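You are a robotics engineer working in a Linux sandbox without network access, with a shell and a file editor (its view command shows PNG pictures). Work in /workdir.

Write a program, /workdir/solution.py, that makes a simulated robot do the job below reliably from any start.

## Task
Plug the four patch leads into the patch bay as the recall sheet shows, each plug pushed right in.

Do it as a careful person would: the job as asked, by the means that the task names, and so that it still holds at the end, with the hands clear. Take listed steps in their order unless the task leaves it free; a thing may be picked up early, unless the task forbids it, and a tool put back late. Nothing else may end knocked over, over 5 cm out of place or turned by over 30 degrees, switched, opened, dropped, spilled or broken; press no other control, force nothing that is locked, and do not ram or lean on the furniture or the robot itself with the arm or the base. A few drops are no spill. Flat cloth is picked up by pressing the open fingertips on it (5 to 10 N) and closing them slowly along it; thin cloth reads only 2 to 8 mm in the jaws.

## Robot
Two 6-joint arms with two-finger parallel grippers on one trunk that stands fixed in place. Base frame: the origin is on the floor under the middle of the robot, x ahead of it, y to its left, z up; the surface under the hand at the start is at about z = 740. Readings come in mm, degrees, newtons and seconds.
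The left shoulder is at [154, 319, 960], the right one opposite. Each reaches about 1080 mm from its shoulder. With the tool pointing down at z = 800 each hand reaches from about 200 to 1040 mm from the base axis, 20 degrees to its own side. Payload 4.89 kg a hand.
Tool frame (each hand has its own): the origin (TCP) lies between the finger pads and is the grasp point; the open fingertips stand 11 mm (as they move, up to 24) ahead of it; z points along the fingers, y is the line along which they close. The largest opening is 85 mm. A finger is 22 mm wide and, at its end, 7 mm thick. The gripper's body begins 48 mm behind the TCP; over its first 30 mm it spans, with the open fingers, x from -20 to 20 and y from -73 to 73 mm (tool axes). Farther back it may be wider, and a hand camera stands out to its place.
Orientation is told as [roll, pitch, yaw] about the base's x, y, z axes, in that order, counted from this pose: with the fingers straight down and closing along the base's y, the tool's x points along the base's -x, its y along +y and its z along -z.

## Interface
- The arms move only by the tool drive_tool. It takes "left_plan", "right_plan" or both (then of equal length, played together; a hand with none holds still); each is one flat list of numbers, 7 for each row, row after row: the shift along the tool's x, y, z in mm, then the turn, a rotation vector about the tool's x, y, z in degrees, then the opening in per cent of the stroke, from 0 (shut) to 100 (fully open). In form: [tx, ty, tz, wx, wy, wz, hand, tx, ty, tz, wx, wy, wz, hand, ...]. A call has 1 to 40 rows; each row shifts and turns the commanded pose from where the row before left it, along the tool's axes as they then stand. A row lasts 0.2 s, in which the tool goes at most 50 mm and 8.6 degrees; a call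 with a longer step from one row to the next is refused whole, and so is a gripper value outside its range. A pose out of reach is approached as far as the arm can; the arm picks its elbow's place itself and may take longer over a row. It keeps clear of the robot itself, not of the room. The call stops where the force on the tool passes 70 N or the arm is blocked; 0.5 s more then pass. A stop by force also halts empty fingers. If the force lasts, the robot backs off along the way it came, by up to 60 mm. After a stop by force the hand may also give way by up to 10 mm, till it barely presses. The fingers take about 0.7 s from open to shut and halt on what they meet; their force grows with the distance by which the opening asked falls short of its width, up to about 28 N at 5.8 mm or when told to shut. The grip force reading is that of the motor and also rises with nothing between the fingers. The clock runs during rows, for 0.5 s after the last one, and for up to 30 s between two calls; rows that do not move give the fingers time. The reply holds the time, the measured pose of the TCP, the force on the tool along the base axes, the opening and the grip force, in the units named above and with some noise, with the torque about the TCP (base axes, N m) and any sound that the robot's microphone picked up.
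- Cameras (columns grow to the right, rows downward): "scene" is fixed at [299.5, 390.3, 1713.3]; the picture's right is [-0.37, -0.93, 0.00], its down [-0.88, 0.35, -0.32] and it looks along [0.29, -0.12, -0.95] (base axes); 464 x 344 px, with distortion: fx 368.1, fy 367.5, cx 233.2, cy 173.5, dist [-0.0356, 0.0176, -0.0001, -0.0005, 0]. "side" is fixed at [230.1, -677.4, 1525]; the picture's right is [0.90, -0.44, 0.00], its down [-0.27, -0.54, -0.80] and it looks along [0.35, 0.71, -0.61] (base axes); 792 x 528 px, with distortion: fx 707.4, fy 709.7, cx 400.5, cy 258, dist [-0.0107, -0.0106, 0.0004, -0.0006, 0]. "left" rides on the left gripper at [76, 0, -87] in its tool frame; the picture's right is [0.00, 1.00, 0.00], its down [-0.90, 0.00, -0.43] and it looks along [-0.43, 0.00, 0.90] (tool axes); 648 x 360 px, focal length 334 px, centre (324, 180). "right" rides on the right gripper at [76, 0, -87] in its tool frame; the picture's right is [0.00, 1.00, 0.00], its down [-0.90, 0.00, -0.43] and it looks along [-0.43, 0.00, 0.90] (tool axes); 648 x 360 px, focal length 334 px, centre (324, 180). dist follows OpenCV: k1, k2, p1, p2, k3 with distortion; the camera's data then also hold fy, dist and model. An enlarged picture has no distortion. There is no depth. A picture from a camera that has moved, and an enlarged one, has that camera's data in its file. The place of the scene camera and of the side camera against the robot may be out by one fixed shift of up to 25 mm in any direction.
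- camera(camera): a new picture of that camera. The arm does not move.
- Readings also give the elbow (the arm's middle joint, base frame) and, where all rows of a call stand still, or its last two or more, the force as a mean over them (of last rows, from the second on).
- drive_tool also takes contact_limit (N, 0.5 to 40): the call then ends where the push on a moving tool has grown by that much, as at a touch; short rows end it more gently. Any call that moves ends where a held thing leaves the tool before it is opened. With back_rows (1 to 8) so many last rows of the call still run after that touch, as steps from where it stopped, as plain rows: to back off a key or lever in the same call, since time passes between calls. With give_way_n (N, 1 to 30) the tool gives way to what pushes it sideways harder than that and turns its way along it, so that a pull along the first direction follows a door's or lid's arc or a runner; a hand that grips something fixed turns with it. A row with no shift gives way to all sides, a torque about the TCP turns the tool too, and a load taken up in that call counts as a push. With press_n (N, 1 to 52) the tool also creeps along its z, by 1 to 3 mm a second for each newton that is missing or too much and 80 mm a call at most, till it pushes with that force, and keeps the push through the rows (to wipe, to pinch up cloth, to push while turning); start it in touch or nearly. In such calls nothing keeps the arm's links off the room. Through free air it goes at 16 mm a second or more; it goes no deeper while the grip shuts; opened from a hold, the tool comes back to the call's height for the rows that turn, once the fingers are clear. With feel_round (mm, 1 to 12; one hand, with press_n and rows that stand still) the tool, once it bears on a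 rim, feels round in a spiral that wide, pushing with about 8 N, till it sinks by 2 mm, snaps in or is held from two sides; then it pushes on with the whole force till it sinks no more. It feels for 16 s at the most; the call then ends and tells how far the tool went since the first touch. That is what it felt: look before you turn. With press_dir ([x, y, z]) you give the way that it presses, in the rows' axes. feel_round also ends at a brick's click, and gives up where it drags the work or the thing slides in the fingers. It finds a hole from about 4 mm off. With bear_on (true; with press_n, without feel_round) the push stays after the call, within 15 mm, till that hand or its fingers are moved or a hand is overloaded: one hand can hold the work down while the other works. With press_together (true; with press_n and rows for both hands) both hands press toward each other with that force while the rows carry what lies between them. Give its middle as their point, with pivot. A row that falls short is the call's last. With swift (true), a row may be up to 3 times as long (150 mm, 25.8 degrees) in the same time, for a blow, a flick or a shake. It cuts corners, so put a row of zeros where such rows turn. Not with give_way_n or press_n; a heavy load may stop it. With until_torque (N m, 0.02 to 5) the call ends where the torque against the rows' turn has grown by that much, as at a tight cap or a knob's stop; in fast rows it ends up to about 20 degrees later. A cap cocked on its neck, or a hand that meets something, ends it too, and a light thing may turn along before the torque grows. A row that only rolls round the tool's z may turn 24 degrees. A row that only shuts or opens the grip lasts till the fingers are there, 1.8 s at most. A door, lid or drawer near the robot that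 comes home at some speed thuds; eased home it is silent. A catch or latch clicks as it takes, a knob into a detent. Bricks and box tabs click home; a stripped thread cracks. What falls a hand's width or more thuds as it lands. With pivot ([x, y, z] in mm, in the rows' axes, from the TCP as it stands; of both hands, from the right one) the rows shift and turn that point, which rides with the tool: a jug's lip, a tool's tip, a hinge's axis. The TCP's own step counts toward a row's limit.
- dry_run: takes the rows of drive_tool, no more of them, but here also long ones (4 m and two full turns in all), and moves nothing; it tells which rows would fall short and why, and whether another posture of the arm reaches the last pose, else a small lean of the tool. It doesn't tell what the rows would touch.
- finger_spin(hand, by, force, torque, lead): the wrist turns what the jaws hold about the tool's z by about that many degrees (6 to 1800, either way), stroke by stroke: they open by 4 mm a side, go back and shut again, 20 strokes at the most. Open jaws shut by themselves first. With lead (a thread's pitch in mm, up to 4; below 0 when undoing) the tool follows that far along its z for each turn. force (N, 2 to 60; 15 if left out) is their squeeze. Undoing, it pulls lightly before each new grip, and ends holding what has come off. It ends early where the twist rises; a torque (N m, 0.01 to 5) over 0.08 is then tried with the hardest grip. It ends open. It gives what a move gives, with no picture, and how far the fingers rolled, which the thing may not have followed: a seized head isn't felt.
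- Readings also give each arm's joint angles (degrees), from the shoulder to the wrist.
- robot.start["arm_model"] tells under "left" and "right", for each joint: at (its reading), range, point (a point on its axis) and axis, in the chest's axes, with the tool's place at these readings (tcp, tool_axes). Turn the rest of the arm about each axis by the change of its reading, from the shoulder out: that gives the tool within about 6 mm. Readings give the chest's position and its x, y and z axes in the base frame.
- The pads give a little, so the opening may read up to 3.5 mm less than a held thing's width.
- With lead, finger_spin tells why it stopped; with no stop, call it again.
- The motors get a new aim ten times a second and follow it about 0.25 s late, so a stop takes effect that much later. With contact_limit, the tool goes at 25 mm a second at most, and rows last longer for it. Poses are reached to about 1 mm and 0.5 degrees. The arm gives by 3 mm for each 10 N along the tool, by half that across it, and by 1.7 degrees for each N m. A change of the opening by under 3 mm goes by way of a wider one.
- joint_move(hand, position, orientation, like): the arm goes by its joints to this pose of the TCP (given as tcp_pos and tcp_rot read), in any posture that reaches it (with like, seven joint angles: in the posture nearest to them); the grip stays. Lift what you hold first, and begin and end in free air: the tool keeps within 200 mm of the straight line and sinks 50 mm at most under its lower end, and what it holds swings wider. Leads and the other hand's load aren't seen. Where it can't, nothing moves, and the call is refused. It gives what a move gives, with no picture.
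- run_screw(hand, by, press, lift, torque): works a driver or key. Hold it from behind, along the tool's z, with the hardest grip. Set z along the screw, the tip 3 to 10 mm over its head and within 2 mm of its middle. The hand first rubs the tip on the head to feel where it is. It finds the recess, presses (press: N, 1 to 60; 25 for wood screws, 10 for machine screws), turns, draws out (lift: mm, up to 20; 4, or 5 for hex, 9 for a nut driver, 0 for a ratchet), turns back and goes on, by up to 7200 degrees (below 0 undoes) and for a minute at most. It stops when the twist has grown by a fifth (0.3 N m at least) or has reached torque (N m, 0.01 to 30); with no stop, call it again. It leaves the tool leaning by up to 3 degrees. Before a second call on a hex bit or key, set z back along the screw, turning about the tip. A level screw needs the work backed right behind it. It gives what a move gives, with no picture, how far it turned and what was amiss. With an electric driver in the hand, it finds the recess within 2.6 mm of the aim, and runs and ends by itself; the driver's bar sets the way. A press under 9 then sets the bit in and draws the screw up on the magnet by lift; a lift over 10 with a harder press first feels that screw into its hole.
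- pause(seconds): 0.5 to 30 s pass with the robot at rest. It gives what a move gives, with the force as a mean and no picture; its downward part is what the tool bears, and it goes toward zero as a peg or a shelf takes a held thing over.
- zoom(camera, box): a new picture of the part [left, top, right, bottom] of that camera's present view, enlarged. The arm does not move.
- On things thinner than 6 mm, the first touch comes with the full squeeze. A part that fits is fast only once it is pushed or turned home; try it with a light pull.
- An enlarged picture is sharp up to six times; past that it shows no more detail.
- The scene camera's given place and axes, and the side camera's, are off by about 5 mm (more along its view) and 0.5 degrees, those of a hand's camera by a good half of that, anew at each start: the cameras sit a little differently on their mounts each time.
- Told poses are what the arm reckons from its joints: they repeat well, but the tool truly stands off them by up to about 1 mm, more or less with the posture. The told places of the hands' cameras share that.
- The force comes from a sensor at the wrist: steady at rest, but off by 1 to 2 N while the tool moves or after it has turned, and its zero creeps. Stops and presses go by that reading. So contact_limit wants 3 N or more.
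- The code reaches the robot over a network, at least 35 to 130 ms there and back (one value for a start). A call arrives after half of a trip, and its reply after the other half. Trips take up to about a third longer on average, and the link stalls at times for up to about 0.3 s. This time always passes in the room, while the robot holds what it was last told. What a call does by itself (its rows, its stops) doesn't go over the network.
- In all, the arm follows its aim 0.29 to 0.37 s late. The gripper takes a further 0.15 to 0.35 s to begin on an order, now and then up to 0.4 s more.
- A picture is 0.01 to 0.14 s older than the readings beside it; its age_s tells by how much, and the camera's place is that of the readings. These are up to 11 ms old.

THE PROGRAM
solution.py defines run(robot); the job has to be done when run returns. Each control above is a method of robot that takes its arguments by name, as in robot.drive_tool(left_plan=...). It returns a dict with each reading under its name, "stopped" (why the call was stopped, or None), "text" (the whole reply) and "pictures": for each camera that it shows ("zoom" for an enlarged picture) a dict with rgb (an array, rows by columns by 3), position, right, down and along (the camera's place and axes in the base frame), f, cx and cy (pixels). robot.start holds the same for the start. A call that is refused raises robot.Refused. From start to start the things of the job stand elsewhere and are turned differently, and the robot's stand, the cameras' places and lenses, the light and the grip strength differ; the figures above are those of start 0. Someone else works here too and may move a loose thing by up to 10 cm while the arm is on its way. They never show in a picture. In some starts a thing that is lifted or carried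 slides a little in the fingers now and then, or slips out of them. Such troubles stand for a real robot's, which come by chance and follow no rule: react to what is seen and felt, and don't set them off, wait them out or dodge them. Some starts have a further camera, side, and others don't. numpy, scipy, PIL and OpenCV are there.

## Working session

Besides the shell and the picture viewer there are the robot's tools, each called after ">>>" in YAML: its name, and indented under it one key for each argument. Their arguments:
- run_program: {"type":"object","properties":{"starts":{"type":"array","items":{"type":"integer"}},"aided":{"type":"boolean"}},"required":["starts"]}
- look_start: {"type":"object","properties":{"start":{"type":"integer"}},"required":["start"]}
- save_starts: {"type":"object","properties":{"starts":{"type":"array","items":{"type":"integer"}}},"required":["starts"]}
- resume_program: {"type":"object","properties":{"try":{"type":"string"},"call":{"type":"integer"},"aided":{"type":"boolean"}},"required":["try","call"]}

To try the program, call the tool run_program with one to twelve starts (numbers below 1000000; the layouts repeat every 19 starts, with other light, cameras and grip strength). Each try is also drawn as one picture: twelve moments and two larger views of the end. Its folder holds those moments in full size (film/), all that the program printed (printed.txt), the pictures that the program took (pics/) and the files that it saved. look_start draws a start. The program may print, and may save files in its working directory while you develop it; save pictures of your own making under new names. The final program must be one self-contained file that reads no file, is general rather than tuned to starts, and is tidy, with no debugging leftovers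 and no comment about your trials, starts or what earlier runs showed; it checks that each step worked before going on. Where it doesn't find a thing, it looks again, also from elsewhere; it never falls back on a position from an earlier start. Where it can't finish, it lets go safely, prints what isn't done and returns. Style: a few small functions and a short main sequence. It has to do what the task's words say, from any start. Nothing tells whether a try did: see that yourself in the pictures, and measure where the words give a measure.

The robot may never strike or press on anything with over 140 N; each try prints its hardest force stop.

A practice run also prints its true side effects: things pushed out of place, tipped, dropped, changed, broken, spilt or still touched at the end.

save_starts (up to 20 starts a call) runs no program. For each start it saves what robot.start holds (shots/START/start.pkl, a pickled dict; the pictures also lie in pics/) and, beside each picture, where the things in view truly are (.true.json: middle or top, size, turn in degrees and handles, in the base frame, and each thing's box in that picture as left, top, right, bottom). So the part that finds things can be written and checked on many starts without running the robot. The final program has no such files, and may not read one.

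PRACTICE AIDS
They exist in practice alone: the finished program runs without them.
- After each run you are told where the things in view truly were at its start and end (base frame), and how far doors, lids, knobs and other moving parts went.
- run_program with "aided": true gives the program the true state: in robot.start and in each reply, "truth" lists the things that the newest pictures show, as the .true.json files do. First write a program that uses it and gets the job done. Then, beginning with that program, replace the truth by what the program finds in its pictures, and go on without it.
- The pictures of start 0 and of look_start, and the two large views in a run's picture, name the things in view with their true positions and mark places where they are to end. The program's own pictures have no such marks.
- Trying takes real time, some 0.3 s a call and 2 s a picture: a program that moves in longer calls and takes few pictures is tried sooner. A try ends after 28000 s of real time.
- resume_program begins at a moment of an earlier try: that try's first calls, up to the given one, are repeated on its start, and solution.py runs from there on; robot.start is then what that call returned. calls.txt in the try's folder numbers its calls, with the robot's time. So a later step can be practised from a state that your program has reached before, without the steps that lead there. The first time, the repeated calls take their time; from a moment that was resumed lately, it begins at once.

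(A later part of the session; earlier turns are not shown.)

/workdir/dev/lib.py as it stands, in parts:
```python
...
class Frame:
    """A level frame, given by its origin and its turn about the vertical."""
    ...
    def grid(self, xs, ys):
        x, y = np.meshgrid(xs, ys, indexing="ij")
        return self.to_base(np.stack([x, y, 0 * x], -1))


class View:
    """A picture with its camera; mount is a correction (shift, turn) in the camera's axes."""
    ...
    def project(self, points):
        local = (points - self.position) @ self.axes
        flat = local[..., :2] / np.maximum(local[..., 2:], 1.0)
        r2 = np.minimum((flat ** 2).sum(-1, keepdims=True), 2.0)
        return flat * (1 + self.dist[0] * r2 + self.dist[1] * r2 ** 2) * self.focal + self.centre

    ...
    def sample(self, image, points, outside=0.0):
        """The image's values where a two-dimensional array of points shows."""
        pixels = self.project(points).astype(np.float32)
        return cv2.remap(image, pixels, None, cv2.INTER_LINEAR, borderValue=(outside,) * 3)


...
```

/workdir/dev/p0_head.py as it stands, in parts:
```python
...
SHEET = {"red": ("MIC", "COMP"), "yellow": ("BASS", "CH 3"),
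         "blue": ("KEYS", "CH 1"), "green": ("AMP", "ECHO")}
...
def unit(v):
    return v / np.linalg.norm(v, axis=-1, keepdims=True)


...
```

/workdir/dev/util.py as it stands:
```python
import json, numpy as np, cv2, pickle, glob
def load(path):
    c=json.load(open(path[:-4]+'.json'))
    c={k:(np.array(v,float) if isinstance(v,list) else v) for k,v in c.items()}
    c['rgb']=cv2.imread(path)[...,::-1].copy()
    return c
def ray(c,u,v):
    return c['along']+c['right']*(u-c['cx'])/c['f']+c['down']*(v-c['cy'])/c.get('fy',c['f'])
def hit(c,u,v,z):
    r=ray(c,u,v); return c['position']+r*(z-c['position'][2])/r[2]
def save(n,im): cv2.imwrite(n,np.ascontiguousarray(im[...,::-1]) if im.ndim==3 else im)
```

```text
TRUTH [{'name': 'red patch lead', 'centre': [840.0, 335.0, 744.0], 'corners': [[761.0, 357.0, 747.0], [762.0, 309.0, 747.0], [908.0, 325.0, 743.0], [908.0, 350.0, 742.0]]}, {'name': 'red plug', 'centre': [728.0, 309.0, 747.0], 'tilt': 91, 'yaw': -110.0}, {'name': 'red plug', 'centre': [727.0, 356.0, 747.0], 'tilt': 90, 'yaw': -154.0}, {'name': 'yellow patch lead', 'centre': [921.0, 448.0, 744.0], 'corners': [[840.0, 433.0, 747.0], [982.0, 424.0, 742.0], [987.0, 451.0, 742.0], [846.0, 481.0, 747.0]]}, {'name': 'yellow plug', 'centre': [806.0, 437.0, 747.0], 'tilt': 90, 'yaw': -124.0}, {'name': 'yellow plug', 'centre': [812.0, 484.0, 747.0], 'tilt': 90, 'yaw': 98.0}, {'name': 'blue patch lead', 'centre': [686.0, 254.0, 744.0], 'corners': [[652.0, 304.0, 743.0], [685.0, 172.0, 747.0], [731.0, 185.0, 747.0], [683.0, 319.0, 742.0]]}, {'name': 'blue plug', 'centre': [740.0, 153.0, 747.0], 'tilt': 90, 'yaw': -95.0}, {'name': 'blue plug', 'centre': [695.0, 139.0, 747.0], 'tilt': 90, 'yaw': -160.0}, {'name': 'green patch lead', 'centre': [673.0, 130.0, 744.0], 'corners':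 [[629.0, 184.0, 743.0], [669.0, 63.0, 747.0], [716.0, 51.0, 747.0], [656.0, 193.0, 742.0]]}, {'name': 'green plug', 'centre': [708.0, 18.0, 747.0], 'tilt': 90, 'yaw': -22.0}, {'name': 'green plug', 'centre': [661.0, 30.0, 747.0], 'tilt': 90, 'yaw': -174.0}, {'name': 'patch bay', 'centre': [854.0, 143.0, 766.0], 'tilt': 0, 'yaw': -83.0}]

start 11: the program ran to its end; ended at 34 s after 19 calls; force stops 0; side effects: none; picture: runs/005_start11/film.png
truly, at the start (base frame, mm): red patch lead middle [881.0, 336.0, 744.0]; red plug middle [768.0, 327.0, 747.0], turned -106.0 degrees; red plug middle [773.0, 374.0, 747.0], turned 135.0 degrees; yellow patch lead middle [757.0, 413.0, 744.0]; yellow plug middle [643.0, 398.0, 747.0], turned -115.0 degrees; yellow plug middle [647.0, 446.0, 747.0], turned 98.0 degrees; blue patch lead middle [616.0, 129.0, 751.0]; blue plug middle [687.0, 40.0, 747.0], turned -151.0 degrees; blue plug middle [644.0, 18.0, 747.0], turned -149.0 degrees; green patch lead middle [613.0, 220.0, 744.0]; green plug middle [591.0, 107.0, 747.0], turned -60.0 degrees; green plug middle [547.0, 126.0, 747.0], turned -75.0 degrees; thumb nut middle [575.0, -100.0, 747.0], turned 90.0 degrees; slider cap middle [640.0, -100.0, 747.0], turned -90.0 degrees; knob middle [575.0, -155.0, 748.0], turned -90.0 degrees; thumb nut middle [640.0, -155.0, 747.0], turned 90.0 degrees
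truly, at the end (base frame, mm): red patch lead middle [881.0, 336.0, 744.0]; red plug middle [768.0, 327.0, 747.0], turned -106.0 degrees; red plug middle [773.0, 374.0, 747.0], turned 135.0 degrees; yellow patch lead middle [757.0, 413.0, 744.0]; yellow plug middle [643.0, 398.0, 747.0], turned -115.0 degrees; yellow plug middle [647.0, 446.0, 747.0], turned 98.0 degrees; blue patch lead middle [616.0, 129.0, 751.0]; blue plug middle [687.0, 40.0, 747.0], turned -151.0 degrees; blue plug middle [644.0, 18.0, 747.0], turned -149.0 degrees; green patch lead middle [613.0, 220.0, 744.0]; green plug middle [591.0, 107.0, 747.0], turned -60.0 degrees; green plug middle [547.0, 126.0, 747.0], turned -75.0 degrees; patch bay middle [808.0, 150.0, 766.0], turned -96.0 degrees; recall sheet middle [1042.0, 287.0, 873.0], turned -94.0 degrees; power board middle [635.0, -365.0, 747.0], turned -88.0 degrees; thumb nut middle [575.0, -210.0, 747.0], turned 90.0 degrees
 163.  853.7] [ -0.4 -20.2  -5.8] F [ 1.4  0.2 -0.1] w 85.1 J [ 10  37   0  93 150  91   4]   
   . 20.2 l [808.8 139.9 874.5] [ 0.1 10.1 54. ] F [-0.2  0.2  0.8] w 85.1 J [  8  50   0  56 102  81  62]   
   . 23.2 l [804.2 157.8 865.4] [-0.1  9.9 -5.9] F [ 0.  -0.5 -0.2] w 85.1 J [ 9 53  0 51 94 89  3]   
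DBG calib [808.1 149.9 789.1  -6.   -2.8  -1.7  -0.    0.2   0.1  -0. ] [10, 9, 9, 10, 8] 0.07160592578604508 0.16523922181081188
BAY [np.float64(808.1387536817916), np.float64(149.924455586958), np.float64(789.0992147983761)] -6.030771723054771 [np.float64(-2.8441179001618164), np.float64(-1.7132951277293862), np.float64(-0.03989261202001099), np.float64(0.17874658301863858), np.float64(0.14604013925053985), np.float64(-0.014396123266337066)]
   . 28.7 l [512.6  90.8 991.1] [ 0.3  4.9 -0.2] F [ 0.8  0.  -0.7] w 85.1 J [ 22  13   0  97 105  88  21]   
   . 31.1 l [532.9 269.9 990.1] [ 0.1  5.4 -0.2] F [-0.4 -0.3 -0.4] w 85.1 J [  2   5   0 107 106  90   2]   
   . 33.5 l [643.1 410.5 990.3] [0.  5.  0.3] F [-0.1 -1.5 -0.2] w 85.1 J [-12  16   0  93 104  91 -12]   
TRUTH [{'name': 'red patch lead', 'centre': [881.0, 336.0, 744.0], 'corners': [[802.0, 323.0, 747.0], [939.0, 310.0, 742.0], [941.0, 351.0, 743.0], [807.0, 371.0, 747.0]]}, {'name': 'red plug', 'centre': [768.0, 327.0, 747.0], 'tilt': 90, 'yaw': -106.0}, {'name': 'red plug', 'centre': [773.0, 374.0, 747.0], 'tilt': 90, 'yaw': 135.0}, {'name': 'yellow patch lead', 'centre': [757.0, 413.0, 744.0], 'corners': [[677.0, 396.0, 747.0], [819.0, 392.0, 742.0], [823.0, 419.0, 742.0], [681.0, 444.0, 747.0]]}, {'name': 'yellow plug', 'centre': [643.0, 398.0, 747.0], 'tilt': 90, 'yaw': -115.0}, {'name': 'yellow plug', 'centre': [647.0, 446.0, 747.0], 'tilt': 90, 'yaw': 98.0}, {'name': 'blue patch lead', 'centre': [616.0, 129.0, 751.0], 'corners': [[572.0, 164.0, 759.0], [629.0, 49.0, 747.0], [672.0, 70.0, 747.0], [609.0, 188.0, 751.0]]}, {'name': 'blue plug', 'centre': [687.0, 40.0, 747.0], 'tilt': 90, 'yaw': -151.0}, {'name': 'blue plug', 'centre': [644.0, 18.0, 747.0], 'tilt': 90, 'yaw': -149.0}, {'name': 'green patch lead',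 'centre': [613.0, 220.0, 744.0], 'corners': [[560.0, 157.0, 747.0], [604.0, 138.0, 747.0], [653.0, 265.0, 743.0], [616.0, 285.0, 743.0]]}, {'name': 'green plug', 'centre': [591.0, 107.0, 747.0], 'tilt': 90, 'yaw': -60.0}, {'name': 'green plug', 'centre': [547.0, 126.0, 747.0], 'tilt': 90, 'yaw': -75.0}, {'name': 'patch bay', 'centre': [808.0, 150.0, 766.0], 'tilt': 0, 'yaw': -96.0}]

start 14: the program ran to its end; ended at 33 s after 19 calls; force stops 0; side effects: none; picture: runs/005_start14/film.png
truly, at the start (base frame, mm): red patch lead middle [794.0, 302.0, 744.0]; red plug middle [681.0, 275.0, 747.0], turned -114.0 degrees; red plug middle [680.0, 323.0, 747.0], turned -129.0 degrees; yellow patch lead middle [740.0, 487.0, 744.0]; yellow plug middle [661.0, 402.0, 747.0], turned -82.0 degrees; yellow plug middle [634.0, 441.0, 747.0], turned 140.0 degrees; blue patch lead middle [693.0, 223.0, 754.0]; blue plug middle [679.0, 165.0, 747.0], turned 149.0 degrees; blue plug middle [641.0, 194.0, 747.0], turned -83.0 degrees; green patch lead middle [638.0, 115.0, 744.0]; green plug middle [670.0, 5.0, 747.0], turned -25.0 degrees; green plug middle [625.0, 22.0, 747.0], turned 170.0 degrees; thumb nut middle [575.0, -100.0, 747.0], turned 90.0 degrees; slider cap middle [640.0, -100.0, 747.0], turned -90.0 degrees; knob middle [575.0, -155.0, 748.0], turned -90.0 degrees; thumb nut middle [640.0, -155.0, 747.0], turned 90.0 degrees
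truly, at the end (base frame, mm): red patch lead middle [794.0, 302.0, 744.0]; red plug middle [681.0, 275.0, 747.0], turned -114.0 degrees; red plug middle [680.0, 323.0, 747.0], turned -129.0 degrees; yellow patch lead middle [740.0, 487.0, 744.0]; yellow plug middle [661.0, 402.0, 747.0], turned -82.0 degrees; yellow plug middle [634.0, 441.0, 747.0], turned 140.0 degrees; blue patch lead middle [693.0, 223.0, 754.0]; blue plug middle [679.0, 165.0, 747.0], turned 149.0 degrees; blue plug middle [641.0, 194.0, 747.0], turned -83.0 degrees; green patch lead middle [638.0, 115.0, 744.0]; green plug middle [670.0, 5.0, 747.0], turned -25.0 degrees; green plug middle [625.0, 22.0, 747.0], turned 170.0 degrees; patch bay middle [800.0, 131.0, 766.0], turned -78.0 degrees; power board middle [635.0, -365.0, 747.0], turned -88.0 degrees; thumb nut middle [575.0, -210.0, 747.0], turned 90.0 degrees
 [760.1 116.1 853.5] [ -0.5 -20.   12. ] F [-0.7 -0.1  0.4] w 85.1 J [ 16  40   0  87 145  99  27]   
   . 19.4 l [812.  109.8 874.3] [ 0.2  9.7 72.2] F [-3.8  2.3 -1. ] w 85.1 J [ 10  50   0  57 106  80  82]   
   . 22.3 l [803.  124.7 865.4] [-0.3  9.7 12.1] F [-1.1  1.3  0.1] w 85.1 J [11 54  0 50 95 86 23]   
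DBG calib [800.8 131.2 789.5  11.8  -0.7   1.4   1.6   0.    0.2   0.1] [10, 10, 9, 10, 8] 0.10938077251260836 0.28518221964728907
BAY [np.float64(800.7869433652108), np.float64(131.18196479479403), np.float64(789.500147578595)] 11.785954382542538 [np.float64(-0.6783164985997674), np.float64(1.389326480756157), np.float64(1.629240014030112), np.float64(0.01516039798541015), np.float64(0.15801844391425546), np.float64(0.06835404224583214)]
   . 28.0 l [506.   71.9 991.4] [ 0.2  5.2 -0.1] F [0.2 0.4 0.1] w 85.1 J [ 23  14   0  96 105  88  23]   
   . 30.3 l [525.7 251.3 991.1] [ 0.2  5.2 -0.1] F [-0.5 -0.2  0.5] w 85.1 J [  4   5   0 107 106  90   4]   
   . 32.6 l [636.1 392.  990.8] [-0.2  4.9 -0.1] F [-0.5  0.5  0.8] w 85.1 J [-10  15   0  94 104  91 -10]   
TRUTH [{'name': 'red patch lead', 'centre': [794.0, 302.0, 744.0], 'corners': [[714.0, 324.0, 747.0], [715.0, 276.0, 747.0], [861.0, 291.0, 742.0], [862.0, 316.0, 742.0]]}, {'name': 'red plug', 'centre': [681.0, 275.0, 747.0], 'tilt': 90, 'yaw': -114.0}, {'name': 'red plug', 'centre': [680.0, 323.0, 747.0], 'tilt': 90, 'yaw': -129.0}, {'name': 'yellow patch lead', 'centre': [740.0, 487.0, 744.0], 'corners': [[661.0, 461.0, 747.0], [689.0, 422.0, 747.0], [801.0, 510.0, 742.0], [787.0, 533.0, 742.0]]}, {'name': 'yellow plug', 'centre': [661.0, 402.0, 747.0], 'tilt': 90, 'yaw': -82.0}, {'name': 'yellow plug', 'centre': [634.0, 441.0, 747.0], 'tilt': 90, 'yaw': 140.0}, {'name': 'blue patch lead', 'centre': [693.0, 223.0, 754.0], 'corners': [[662.0, 221.0, 747.0], [700.0, 191.0, 747.0], [713.0, 232.0, 758.0], [679.0, 243.0, 743.0]]}, {'name': 'blue plug', 'centre': [679.0, 165.0, 747.0], 'tilt': 90, 'yaw': 149.0}, {'name': 'blue plug', 'centre': [641.0, 194.0, 747.0], 'tilt': 91, 'yaw': -83.0}, {'name': 'green patch lead',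 'centre': [638.0, 115.0, 744.0], 'corners': [[588.0, 166.0, 743.0], [682.0, 37.0, 747.0], [684.0, 43.0, 747.0], [610.0, 176.0, 743.0]]}, {'name': 'green plug', 'centre': [670.0, 5.0, 747.0], 'tilt': 90, 'yaw': -25.0}, {'name': 'green plug', 'centre': [625.0, 22.0, 747.0], 'tilt': 90, 'yaw': 170.0}, {'name': 'patch bay', 'centre': [800.0, 131.0, 766.0], 'tilt': 0, 'yaw': -78.0}]

start 16: the program ran to its end; ended at 34 s after 19 calls; force stops 0; side effects: none; picture: runs/005_start16/film.png
truly, at the start (base frame, mm): red patch lead middle [682.0, 385.0, 744.0]; red plug middle [566.0, 391.0, 747.0], turned 175.0 degrees; red plug middle [579.0, 437.0, 747.0], turned -154.0 degrees; yellow patch lead middle [728.0, 537.0, 744.0]; yellow plug middle [623.0, 488.0, 747.0], turned -104.0 degrees; yellow plug middle [612.0, 534.0, 747.0], turned 118.0 degrees; blue patch lead middle [600.0, 346.0, 743.0]; blue plug middle [641.0, 316.0, 751.0], turned -55.0 degrees; blue plug middle [618.0, 297.0, 747.0], turned 37.0 degrees; green patch lead middle [495.0, 345.0, 744.0]; green plug middle [549.0, 243.0, 747.0], turned -44.0 degrees; green plug middle [503.0, 230.0, 747.0], turned -31.0 degrees; thumb nut middle [525.0, 0.0, 747.0], turned 90.0 degrees; knob middle [525.0, -55.0, 748.0], turned -90.0 degrees; slider cap middle [590.0, 0.0, 747.0], turned -90.0 degrees; thumb nut middle [590.0, -55.0, 747.0], turned 90.0 degrees
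truly, at the end (base frame, mm): red patch lead middle [682.0, 385.0, 744.0]; red plug middle [566.0, 391.0, 747.0], turned 175.0 degrees; red plug middle [579.0, 437.0, 747.0], turned -154.0 degrees; yellow patch lead middle [728.0, 537.0, 744.0]; yellow plug middle [623.0, 488.0, 747.0], turned -104.0 degrees; yellow plug middle [612.0, 534.0, 747.0], turned 118.0 degrees; blue patch lead middle [600.0, 346.0, 743.0]; blue plug middle [641.0, 316.0, 751.0], turned -55.0 degrees; blue plug middle [618.0, 297.0, 747.0], turned 37.0 degrees; green patch lead middle [495.0, 345.0, 744.0]; green plug middle [549.0, 243.0, 747.0], turned -44.0 degrees; green plug middle [503.0, 230.0, 747.0], turned -31.0 degrees; patch bay middle [769.0, 240.0, 766.0], turned -88.0 degrees; power board middle [585.0, -265.0, 747.0], turned -88.0 degrees
[705.5 227.9 853.2] [ -0.1 -20.1   3. ] F [1.4 0.4 0.4] w 85.2 J [  6  30   0 106 156  93   9]   
   . 20.8 l [755.4 212.8 874.1] [ 0.4  9.9 63.2] F [4.7 2.1 0.4] w 85.2 J [  3  39   0  76 111  81  66]   
   . 23.9 l [748.4 230.1 865.5] [-0.2  9.9  3. ] F [ 0.6 -0.3 -0.1] w 85.2 J [  4  42   0  72 104  89   7]   
DBG calib [767.9 240.  788.5   2.    0.8   1.5  -2.3  -0.1   0.3  -0. ] [10, 10, 9, 10, 8] 0.08049795342844845 0.1515954004450133
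BAY [np.float64(767.8958395060611), np.float64(240.0279561233873), np.float64(788.5527167288268)] 1.9687220413073183 [np.float64(0.753052420346432), np.float64(1.5148425846914715), np.float64(-2.3244217594603667), np.float64(-0.11623540971256097), np.float64(0.31453355807814837), np.float64(-0.02998734985009546)]
   . 29.0 l [472.8 180.  989.4] [0.  4.9 0.1] F [ 0.5 -0.3 -0.4] w 85.2 J [ 13   2   0 110 107  89  13]   
   . 31.4 l [493.5 359.8 990.3] [0.  5.  0.1] F [ 0.1 -0.6  0.1] w 85.2 J [-10  -4   0 115 107  91  -9]   
   . 33.8 l [603.6 500.  989.9] [0.  5.  0.1] F [ 0.  -0.4  0.2] w 85.2 J [-22  12   0  99 106  92 -22]   
TRUTH [{'name': 'red patch lead', 'centre': [682.0, 385.0, 744.0], 'corners': [[599.0, 382.0, 747.0], [744.0, 356.0, 742.0], [751.0, 380.0, 742.0], [612.0, 428.0, 747.0]]}, {'name': 'red plug', 'centre': [566.0, 391.0, 747.0], 'tilt': 90, 'yaw': 175.0}, {'name': 'red plug', 'centre': [579.0, 437.0, 747.0], 'tilt': 90, 'yaw': -154.0}, {'name': 'yellow patch lead', 'centre': [728.0, 537.0, 744.0], 'corners': [[645.0, 542.0, 747.0], [656.0, 496.0, 747.0], [793.0, 536.0, 742.0], [788.0, 563.0, 742.0]]}, {'name': 'yellow plug', 'centre': [623.0, 488.0, 747.0], 'tilt': 90, 'yaw': -104.0}, {'name': 'yellow plug', 'centre': [612.0, 534.0, 747.0], 'tilt': 90, 'yaw': 118.0}, {'name': 'blue patch lead', 'centre': [600.0, 346.0, 743.0], 'corners': [[542.0, 354.0, 743.0], [639.0, 307.0, 743.0], [640.0, 346.0, 743.0], [552.0, 373.0, 742.0]]}, {'name': 'blue plug', 'centre': [641.0, 316.0, 751.0], 'tilt': 99, 'yaw': -55.0}, {'name': 'blue plug', 'centre': [618.0, 297.0, 747.0], 'tilt': 90, 'yaw': 37.0}, {'name': 'green patch lead', 'centre': [495.0, 345.0, 744.0], 'corners': [[456.0, 397.0, 743.0], [494.0, 262.0, 747.0], [540.0, 275.0, 747.0], [497.0, 405.0, 743.0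]]}, {'name': 'green plug', 'centre': [549.0, 243.0, 747.0], 'tilt': 90, 'yaw': -44.0}, {'name': 'green plug', 'centre': [503.0, 230.0, 747.0], 'tilt': 90, 'yaw': -31.0}, {'name': 'patch bay', 'centre': [769.0, 240.0, 766.0], 'tilt': 0, 'yaw': -88.0}]

start 18: the program ran to its end; ended at 34 s after 19 calls; force stops 0; side effects: none; picture: runs/005_start18/film.png
truly, at the start (base frame, mm): red patch lead middle [856.0, 317.0, 744.0]; red plug middle [743.0, 293.0, 748.0], turned -125.0 degrees; red plug middle [743.0, 342.0, 748.0], turned 169.0 degrees; yellow patch lead middle [846.0, 404.0, 744.0]; yellow plug middle [732.0, 392.0, 747.0], turned -129.0 degrees; yellow plug middle [737.0, 440.0, 747.0], turned 101.0 degrees; blue patch lead middle [770.0, 225.0, 744.0]; blue plug middle [792.0, 114.0, 747.0], turned -161.0 degrees; blue plug middle [744.0, 115.0, 747.0], turned -21.0 degrees; green patch lead middle [695.0, 301.0, 744.0]; green plug middle [688.0, 186.0, 747.0], turned -137.0 degrees; green plug middle [642.0, 199.0, 747.0], turned -54.0 degrees; thumb nut middle [675.0, -100.0, 747.0], turned 90.0 degrees; knob middle [675.0, -155.0, 748.0], turned -90.0 degrees; thumb nut middle [675.0, -210.0, 747.0], turned 90.0 degrees; slider cap middle [740.0, -100.0, 747.0], turned -90.0 degrees
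truly, at the end (base frame, mm): red patch lead middle [856.0, 317.0, 744.0]; red plug middle [743.0, 293.0, 748.0], turned -125.0 degrees; red plug middle [743.0, 342.0, 748.0], turned 169.0 degrees; yellow patch lead middle [846.0, 404.0, 744.0]; yellow plug middle [732.0, 392.0, 747.0], turned -129.0 degrees; yellow plug middle [737.0, 440.0, 747.0], turned 101.0 degrees; blue patch lead middle [770.0, 225.0, 744.0]; blue plug middle [792.0, 114.0, 747.0], turned -161.0 degrees; blue plug middle [744.0, 115.0, 747.0], turned -21.0 degrees; green patch lead middle [695.0, 301.0, 744.0]; green plug middle [688.0, 186.0, 747.0], turned -137.0 degrees; green plug middle [642.0, 199.0, 747.0], turned -54.0 degrees; patch bay middle [887.0, 120.0, 766.0], turned -87.0 degrees
20.2 133.4 853.3] [ -0.1 -20.2   3.2] F [-0.8 -0.1  0.2] w 85.1 J [ 13  45   0  78 142  95  15]   
   . 20.4 l [871.  119.  874.3] [ 0.3  9.9 62.8] F [ 0.4 -5.6  1.9] w 85.1 J [ 9 61  0 35 93 81 71]   
   . 23.5 l [863.2 135.2 865.4] [-0.3  9.8  3.3] F [ 0.9 -1.5 -0.5] w 85.1 J [10 66  0 25 82 88 13]   
DBG calib [887.1 119.7 789.1   2.8   3.   -1.2  -4.4   0.3  -0.   -0.1] [10, 9, 9, 10, 9] 0.07303020551205464 0.13208556886386713
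BAY [np.float64(887.1427385848367), np.float64(119.68096035896208), np.float64(789.0952307487756)] 2.807782961980683 [np.float64(3.0167889017107217), np.float64(-1.235482572596986), np.float64(-4.386937218907654), np.float64(0.33063355622523993), np.float64(-0.027990749976460765), np.float64(-0.04612154105981502)]
   . 28.9 l [592.1  59.4 990.9] [0.5 5.1 0.1] F [ 0.  -0.9  0.3] w 85.1 J [ 22  24   0  82 101  89  22]   
   . 31.3 l [613.4 239.1 989.9] [-0.2  5.1  0. ] F [ 0.  -0.6 -0.1] w 85.1 J [  4  16   0  93 104  89   4]   
   . 33.8 l [722.5 379.8 990.1] [-0.2  5.1  0. ] F [ 0.  -0.5 -0.2] w 85.1 J [ -8  27   0  78 100  90  -8]   
TRUTH [{'name': 'red patch lead', 'centre': [856.0, 317.0, 744.0], 'corners': [[777.0, 342.0, 747.0], [777.0, 294.0, 747.0], [924.0, 305.0, 743.0], [925.0, 330.0, 742.0]]}, {'name': 'red plug', 'centre': [743.0, 293.0, 748.0], 'tilt': 91, 'yaw': -125.0}, {'name': 'red plug', 'centre': [743.0, 342.0, 748.0], 'tilt': 92, 'yaw': 169.0}, {'name': 'yellow patch lead', 'centre': [846.0, 404.0, 744.0], 'corners': [[766.0, 388.0, 747.0], [903.0, 377.0, 743.0], [913.0, 408.0, 742.0], [771.0, 436.0, 747.0]]}, {'name': 'yellow plug', 'centre': [732.0, 392.0, 747.0], 'tilt': 90, 'yaw': -129.0}, {'name': 'yellow plug', 'centre': [737.0, 440.0, 747.0], 'tilt': 90, 'yaw': 101.0}, {'name': 'blue patch lead', 'centre': [770.0, 225.0, 744.0], 'corners': [[746.0, 277.0, 743.0], [745.0, 149.0, 747.0], [793.0, 148.0, 747.0], [793.0, 281.0, 743.0]]}, {'name': 'blue plug', 'centre': [792.0, 114.0, 747.0], 'tilt': 90, 'yaw': -161.0}, {'name': 'blue plug', 'centre': [744.0, 115.0, 747.0], 'tilt': 90, 'yaw': -21.0}, {'name': 'green patch lead', 'centre': [695.0, 301.0, 744.0], 'corners': [[651.0, 232.0, 747.0], [697.0, 219.0, 747.0], [729.0, 351.0, 742.0], [690.0, 366.0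, 743.0]]}, {'name': 'green plug', 'centre': [688.0, 186.0, 747.0], 'tilt': 90, 'yaw': -137.0}, {'name': 'green plug', 'centre': [642.0, 199.0, 747.0], 'tilt': 90, 'yaw': -54.0}, {'name': 'patch bay', 'centre': [887.0, 120.0, 766.0], 'tilt': 0, 'yaw': -87.0}]
```

```bash
cd /workdir/dev; cat > data5.py <<'EOF'
import re,ast
from lib import *
from util import *
STARTS=[0,1,2,3,5,6,7,9,11,14,16,18]
def get(s):
    d=f'../runs/005_start{s}'
    txt=open(d+'/printed.txt').read()
    l=[x for x in txt.split('\n') if x.startswith('BAY')][0]
    v=[float(x) for x in re.findall(r'-?\d+\.\d+(?:e-?\d+)?',l)]
    bay=Frame(v[:3],v[3]); mount=np.array(v[4:])
    V=[View(load(f),mount) for f in sorted(glob.glob(d+'/pics/*_left.png'))[1:]]
    truth=ast.literal_eval([x for x in txt.split('\n') if x.startswith('TRUTH')][0][6:])
    return bay,V,truth
EOF
python3 - <<'EOF'
from data5 import *
ims=[]
for s in STARTS:
    bay,V,tr=get(s)
    F=Frame([bay.origin[0],bay.origin[1],744],0)
    G=F.grid(np.arange(150,-370,-1.3),np.arange(500,-200,-1.3))
    best=np.full(G.shape[:2],1e9); o=np.zeros(G.shape,np.uint8)
    for v in V[5:]:
        px=v.project(G); d=np.hypot(px[...,0]-324,px[...,1]-110)+1000*((px[...,1]>220)&(abs(px[...,0]-324)>105))+1000*((px[...,1]>359)|(px[...,1]<0))
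        m=d<best; o[m]=v.sample(v.rgb,G)[m]; best=np.minimum(best,d)
    cv2.putText(o,str(s),(5,20),0,0.7,(255,255,0),2); ims.append(o)
save('m.png',np.vstack([np.hstack(ims[i:i+3]) for i in range(0,12,3)]))
EOF
grep -ho "{'name': 'recall sheet[^}]*}" ../runs/*/printed.txt | head -3; grep -h -o '{"name": "recall sheet[^}]*}' -r ../runs ../shots | head -3
```

```text
(no output)
```

View /workdir/dev/m.png

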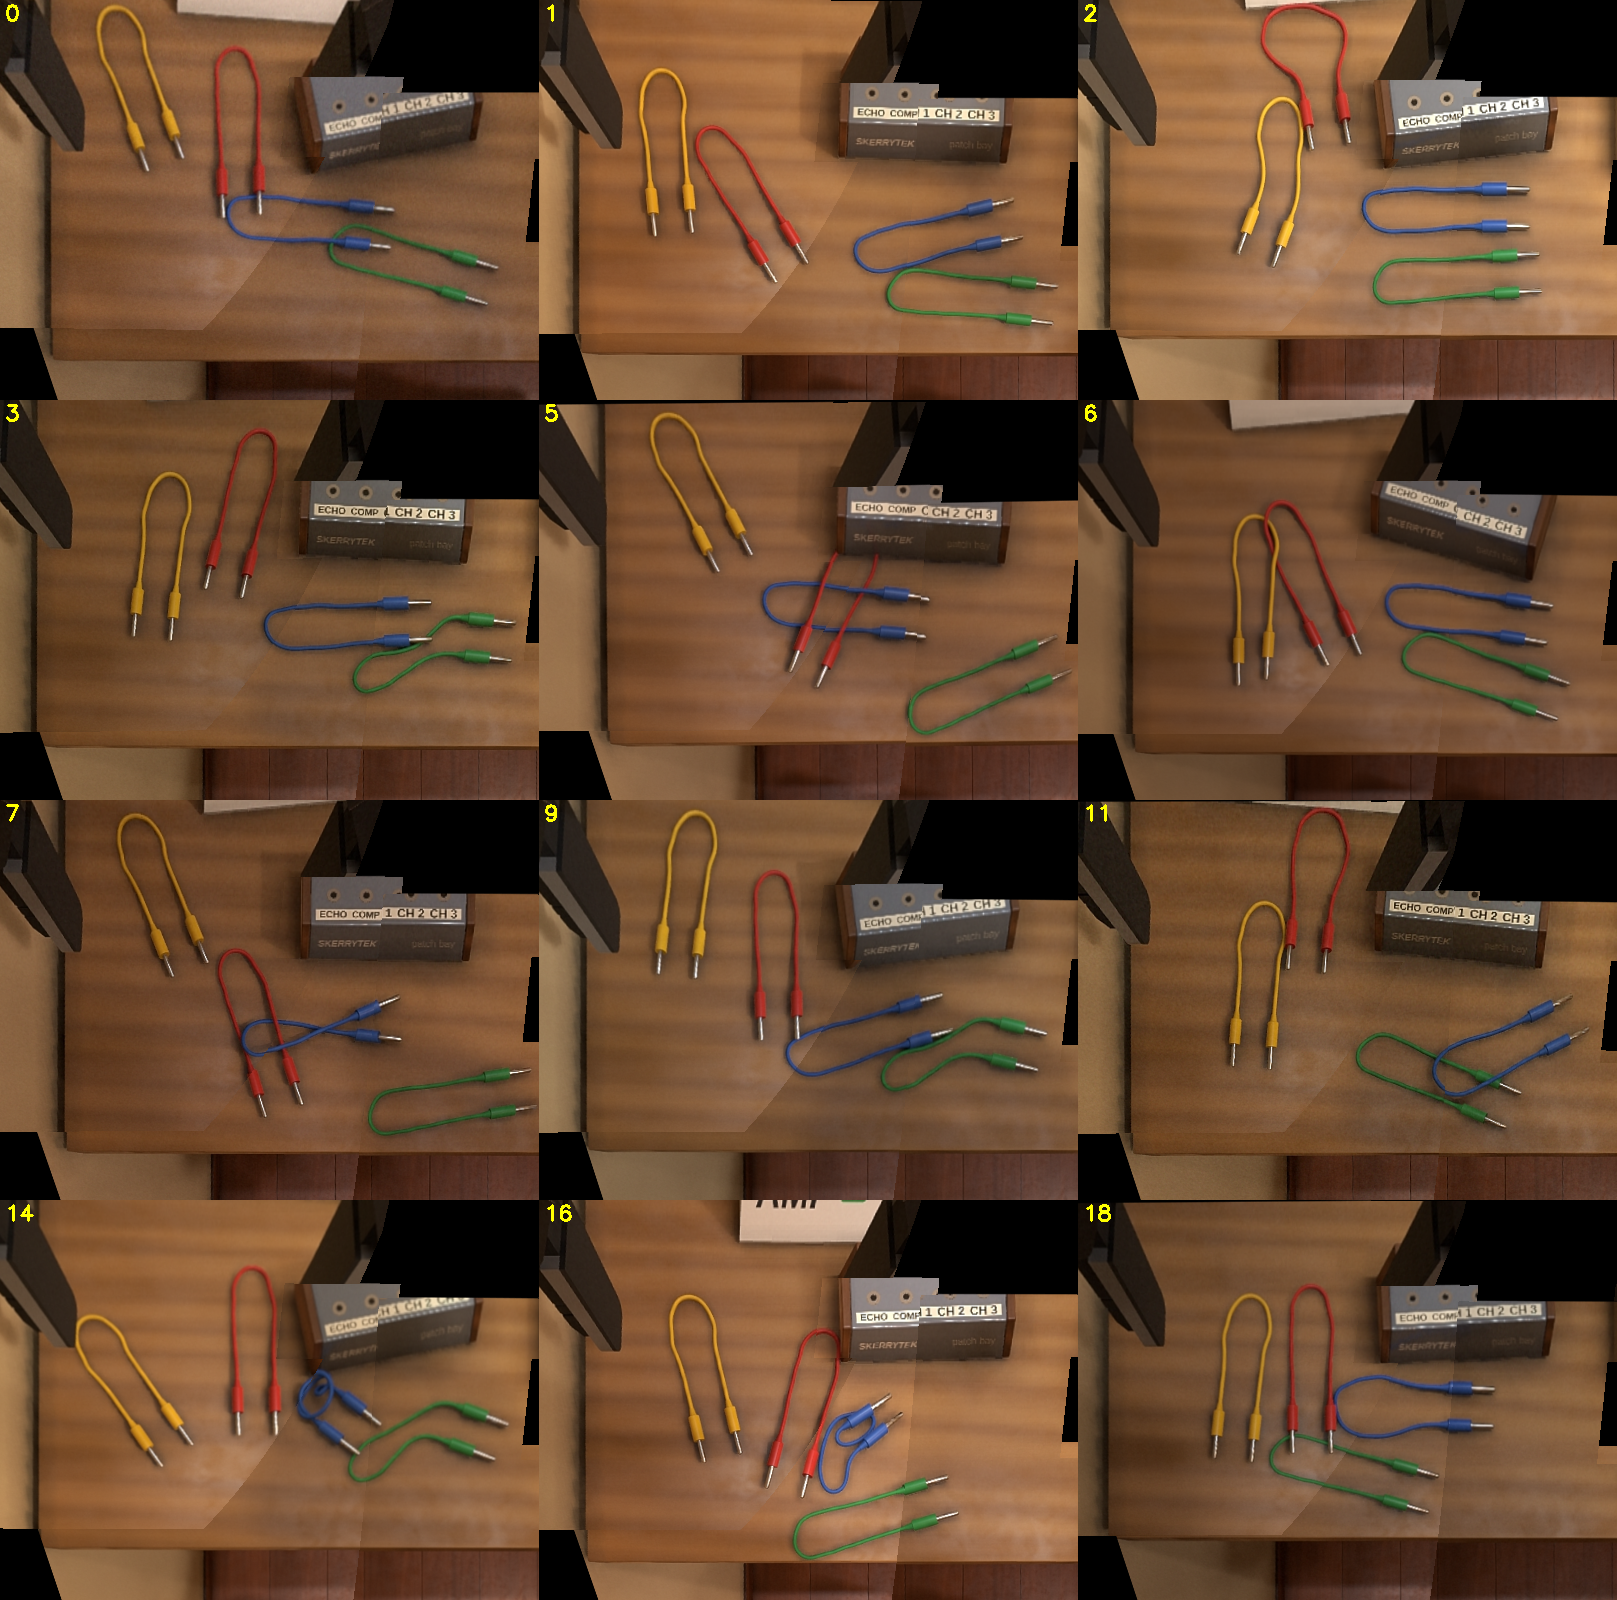

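```bash
cd /workdir/dev; ls; cat > t2.py <<'EOF'
from data5 import *
np.set_printoptions(precision=2,suppress=True,linewidth=200)
def tplugs(tr):
    out=[]
    for col in SHEET:
        L=[t for t in tr if t['name']==col+' patch lead'][0]
        for t in tr:
            if t['name']==col+' plug':
                c=np.array(t['centre']); e=min(L['corners'],key=lambda e:abs(np.linalg.norm(c-e)-34))
                out.append((col,c,unit(c-e)))
    return out
if __name__=='__main__':
  for s in STARTS:
    bay,V,tr=get(s)
    v=V[6]
    F=Frame([bay.origin[0],bay.origin[1],740],0)
    w=np.median(v.sample(v.rgb,F.grid(np.arange(-250,-70,4.),np.arange(-100,300,4.))).reshape(-1,3),0)
    lab=np.median(V[0].sample(V[0].rgb,bay.grid([-49,-38.5,49,38.5],np.arange(-90,90,2.))).reshape(-1,3),0)
    pan=np.median(V[0].sample(V[0].rgb,bay.grid([-8,0,8],np.arange(-90,90,2.))).reshape(-1,3),0)
    f=lambda c:(lambda l:np.array([l[0]-l[1],l[1]-l[2],l[1]]))(np.log(np.array(c,float)+8)-np.log(w+8))
    line=f'{s:2d} wood {w} lab{f(lab)} pan{f(pan)}'
    for col in SHEET:
        cs=[]
        for k,c,d in tplugs(tr):
            if k==col:
                for vv in V[5:]:
                    p=vv.project(c-d*9)
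                    if 5<p[0]<640 and 5<p[1]<215: cs.append(vv.rgb[int(round(p[1])),int(round(p[0]))])
        line+=f' {col[0]}{f(np.median(cs,0))}'
    print(line)
EOF
python3 t2.py
```

```text
base.py
data5.py
dbg.py
geo1.py
geo2.py
lib.py
m.png
mont.py
p0_head.py
p1_bay.py
p2_arm.py
scenes0.png
scenes1.png
t1.py
util.py
 0 wood [117.  80.  54.] lab[-0.26 -0.26  0.75] pan[-0.31 -0.37  0.26] r[ 0.71 -0.24 -0.37] y[nan nan nan] b[-0.56 -0.79  0.07] g[-0.91  0.17  0.33]
 1 wood [144.  95.  60.] lab[-0.32 -0.28  0.84] pan[-0.32 -0.38  0.26] r[ 0.62 -0.27 -0.3 ] y[-0.03  0.8   0.45] b[-0.66 -0.89 -0.15] g[-0.86  0.1   0.35]
 2 wood [160. 117.  79.] lab[-0.28 -0.3   0.72] pan[-0.29 -0.37  0.25] r[nan nan nan] y[-0.04  0.57  0.47] b[-0.57 -0.84 -0.08] g[-0.87  0.2   0.26]
 3 wood [119.  82.  51.] lab[-0.27 -0.29  0.8 ] pan[-0.32 -0.39  0.21] r[ 0.73 -0.26 -0.51] y[-0.05  0.7   0.46] b[-0.65 -0.89 -0.22] g[-0.84  0.15  0.34]
 5 wood [125.  83.  54.] lab[-0.26 -0.26  0.64] pan[-0.3  -0.38  0.03] r[ 0.72 -0.29 -0.52] y[nan nan nan] b[-0.59 -0.85 -0.31] g[-0.93  0.22  0.3 ]
 6 wood [108.  74.  48.] lab[-0.26 -0.28  0.93] pan[-0.31 -0.39  0.36] r[ 0.78 -0.23 -0.58] y[0.01 0.68 0.35] b[-0.56 -0.85 -0.03] g[-0.9   0.15  0.26]
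 7 wood [110.  71.  44.] lab[-0.28 -0.29  0.92] pan[-0.32 -0.41  0.26] r[ 0.71 -0.27 -0.34] y[nan nan nan] b[-0.67 -0.88 -0.1 ] g[-0.98  0.15  0.32]
 9 wood [102.  72.  48.] lab[-0.26 -0.26  0.9 ] pan[-0.31 -0.4   0.3 ] r[ 0.77 -0.22 -0.38] y[nan nan nan] b[-0.64 -0.85 -0.03] g[-0.87  0.12  0.3 ]
11 wood [111.  78.  47.] lab[-0.25 -0.31  0.85] pan[-0.31 -0.39  0.22] r[nan nan nan] y[-0.03  0.5   0.57] b[nan nan nan] g[-0.86  0.1   0.07]
14 wood [131.  90.  56.] lab[-0.29 -0.29  0.64] pan[-0.3  -0.39  0.12] r[ 0.71 -0.28 -0.36] y[-0.02  0.75  0.54] b[-0.56 -0.79 -0.02] g[nan nan nan]
16 wood [163. 110.  73.] lab[-0.34 -0.3   0.76] pan[-0.32 -0.38  0.21] r[ 0.61 -0.29 -0.37] y[-0.03  0.67  0.26] b[-0.28 -0.53 -0.52] g[-0.91  0.14  0.29]
18 wood [115.  84.  59.] lab[-0.23 -0.21  0.85] pan[-0.28 -0.35  0.29] r[ 0.71 -0.21 -0.44] y[-0.    0.57  0.42] b[-0.54 -0.79  0.11] g[-0.77  0.1   0.31]
numpy/_core/fromnumeric.py:3860: RuntimeWarning: Mean of empty slice.
  return _methods._mean(a, axis=axis, dtype=dtype,
numpy/_core/_methods.py:144: RuntimeWarning: invalid value encountered in scalar divide
  ret = ret.dtype.type(ret / rcount)
```

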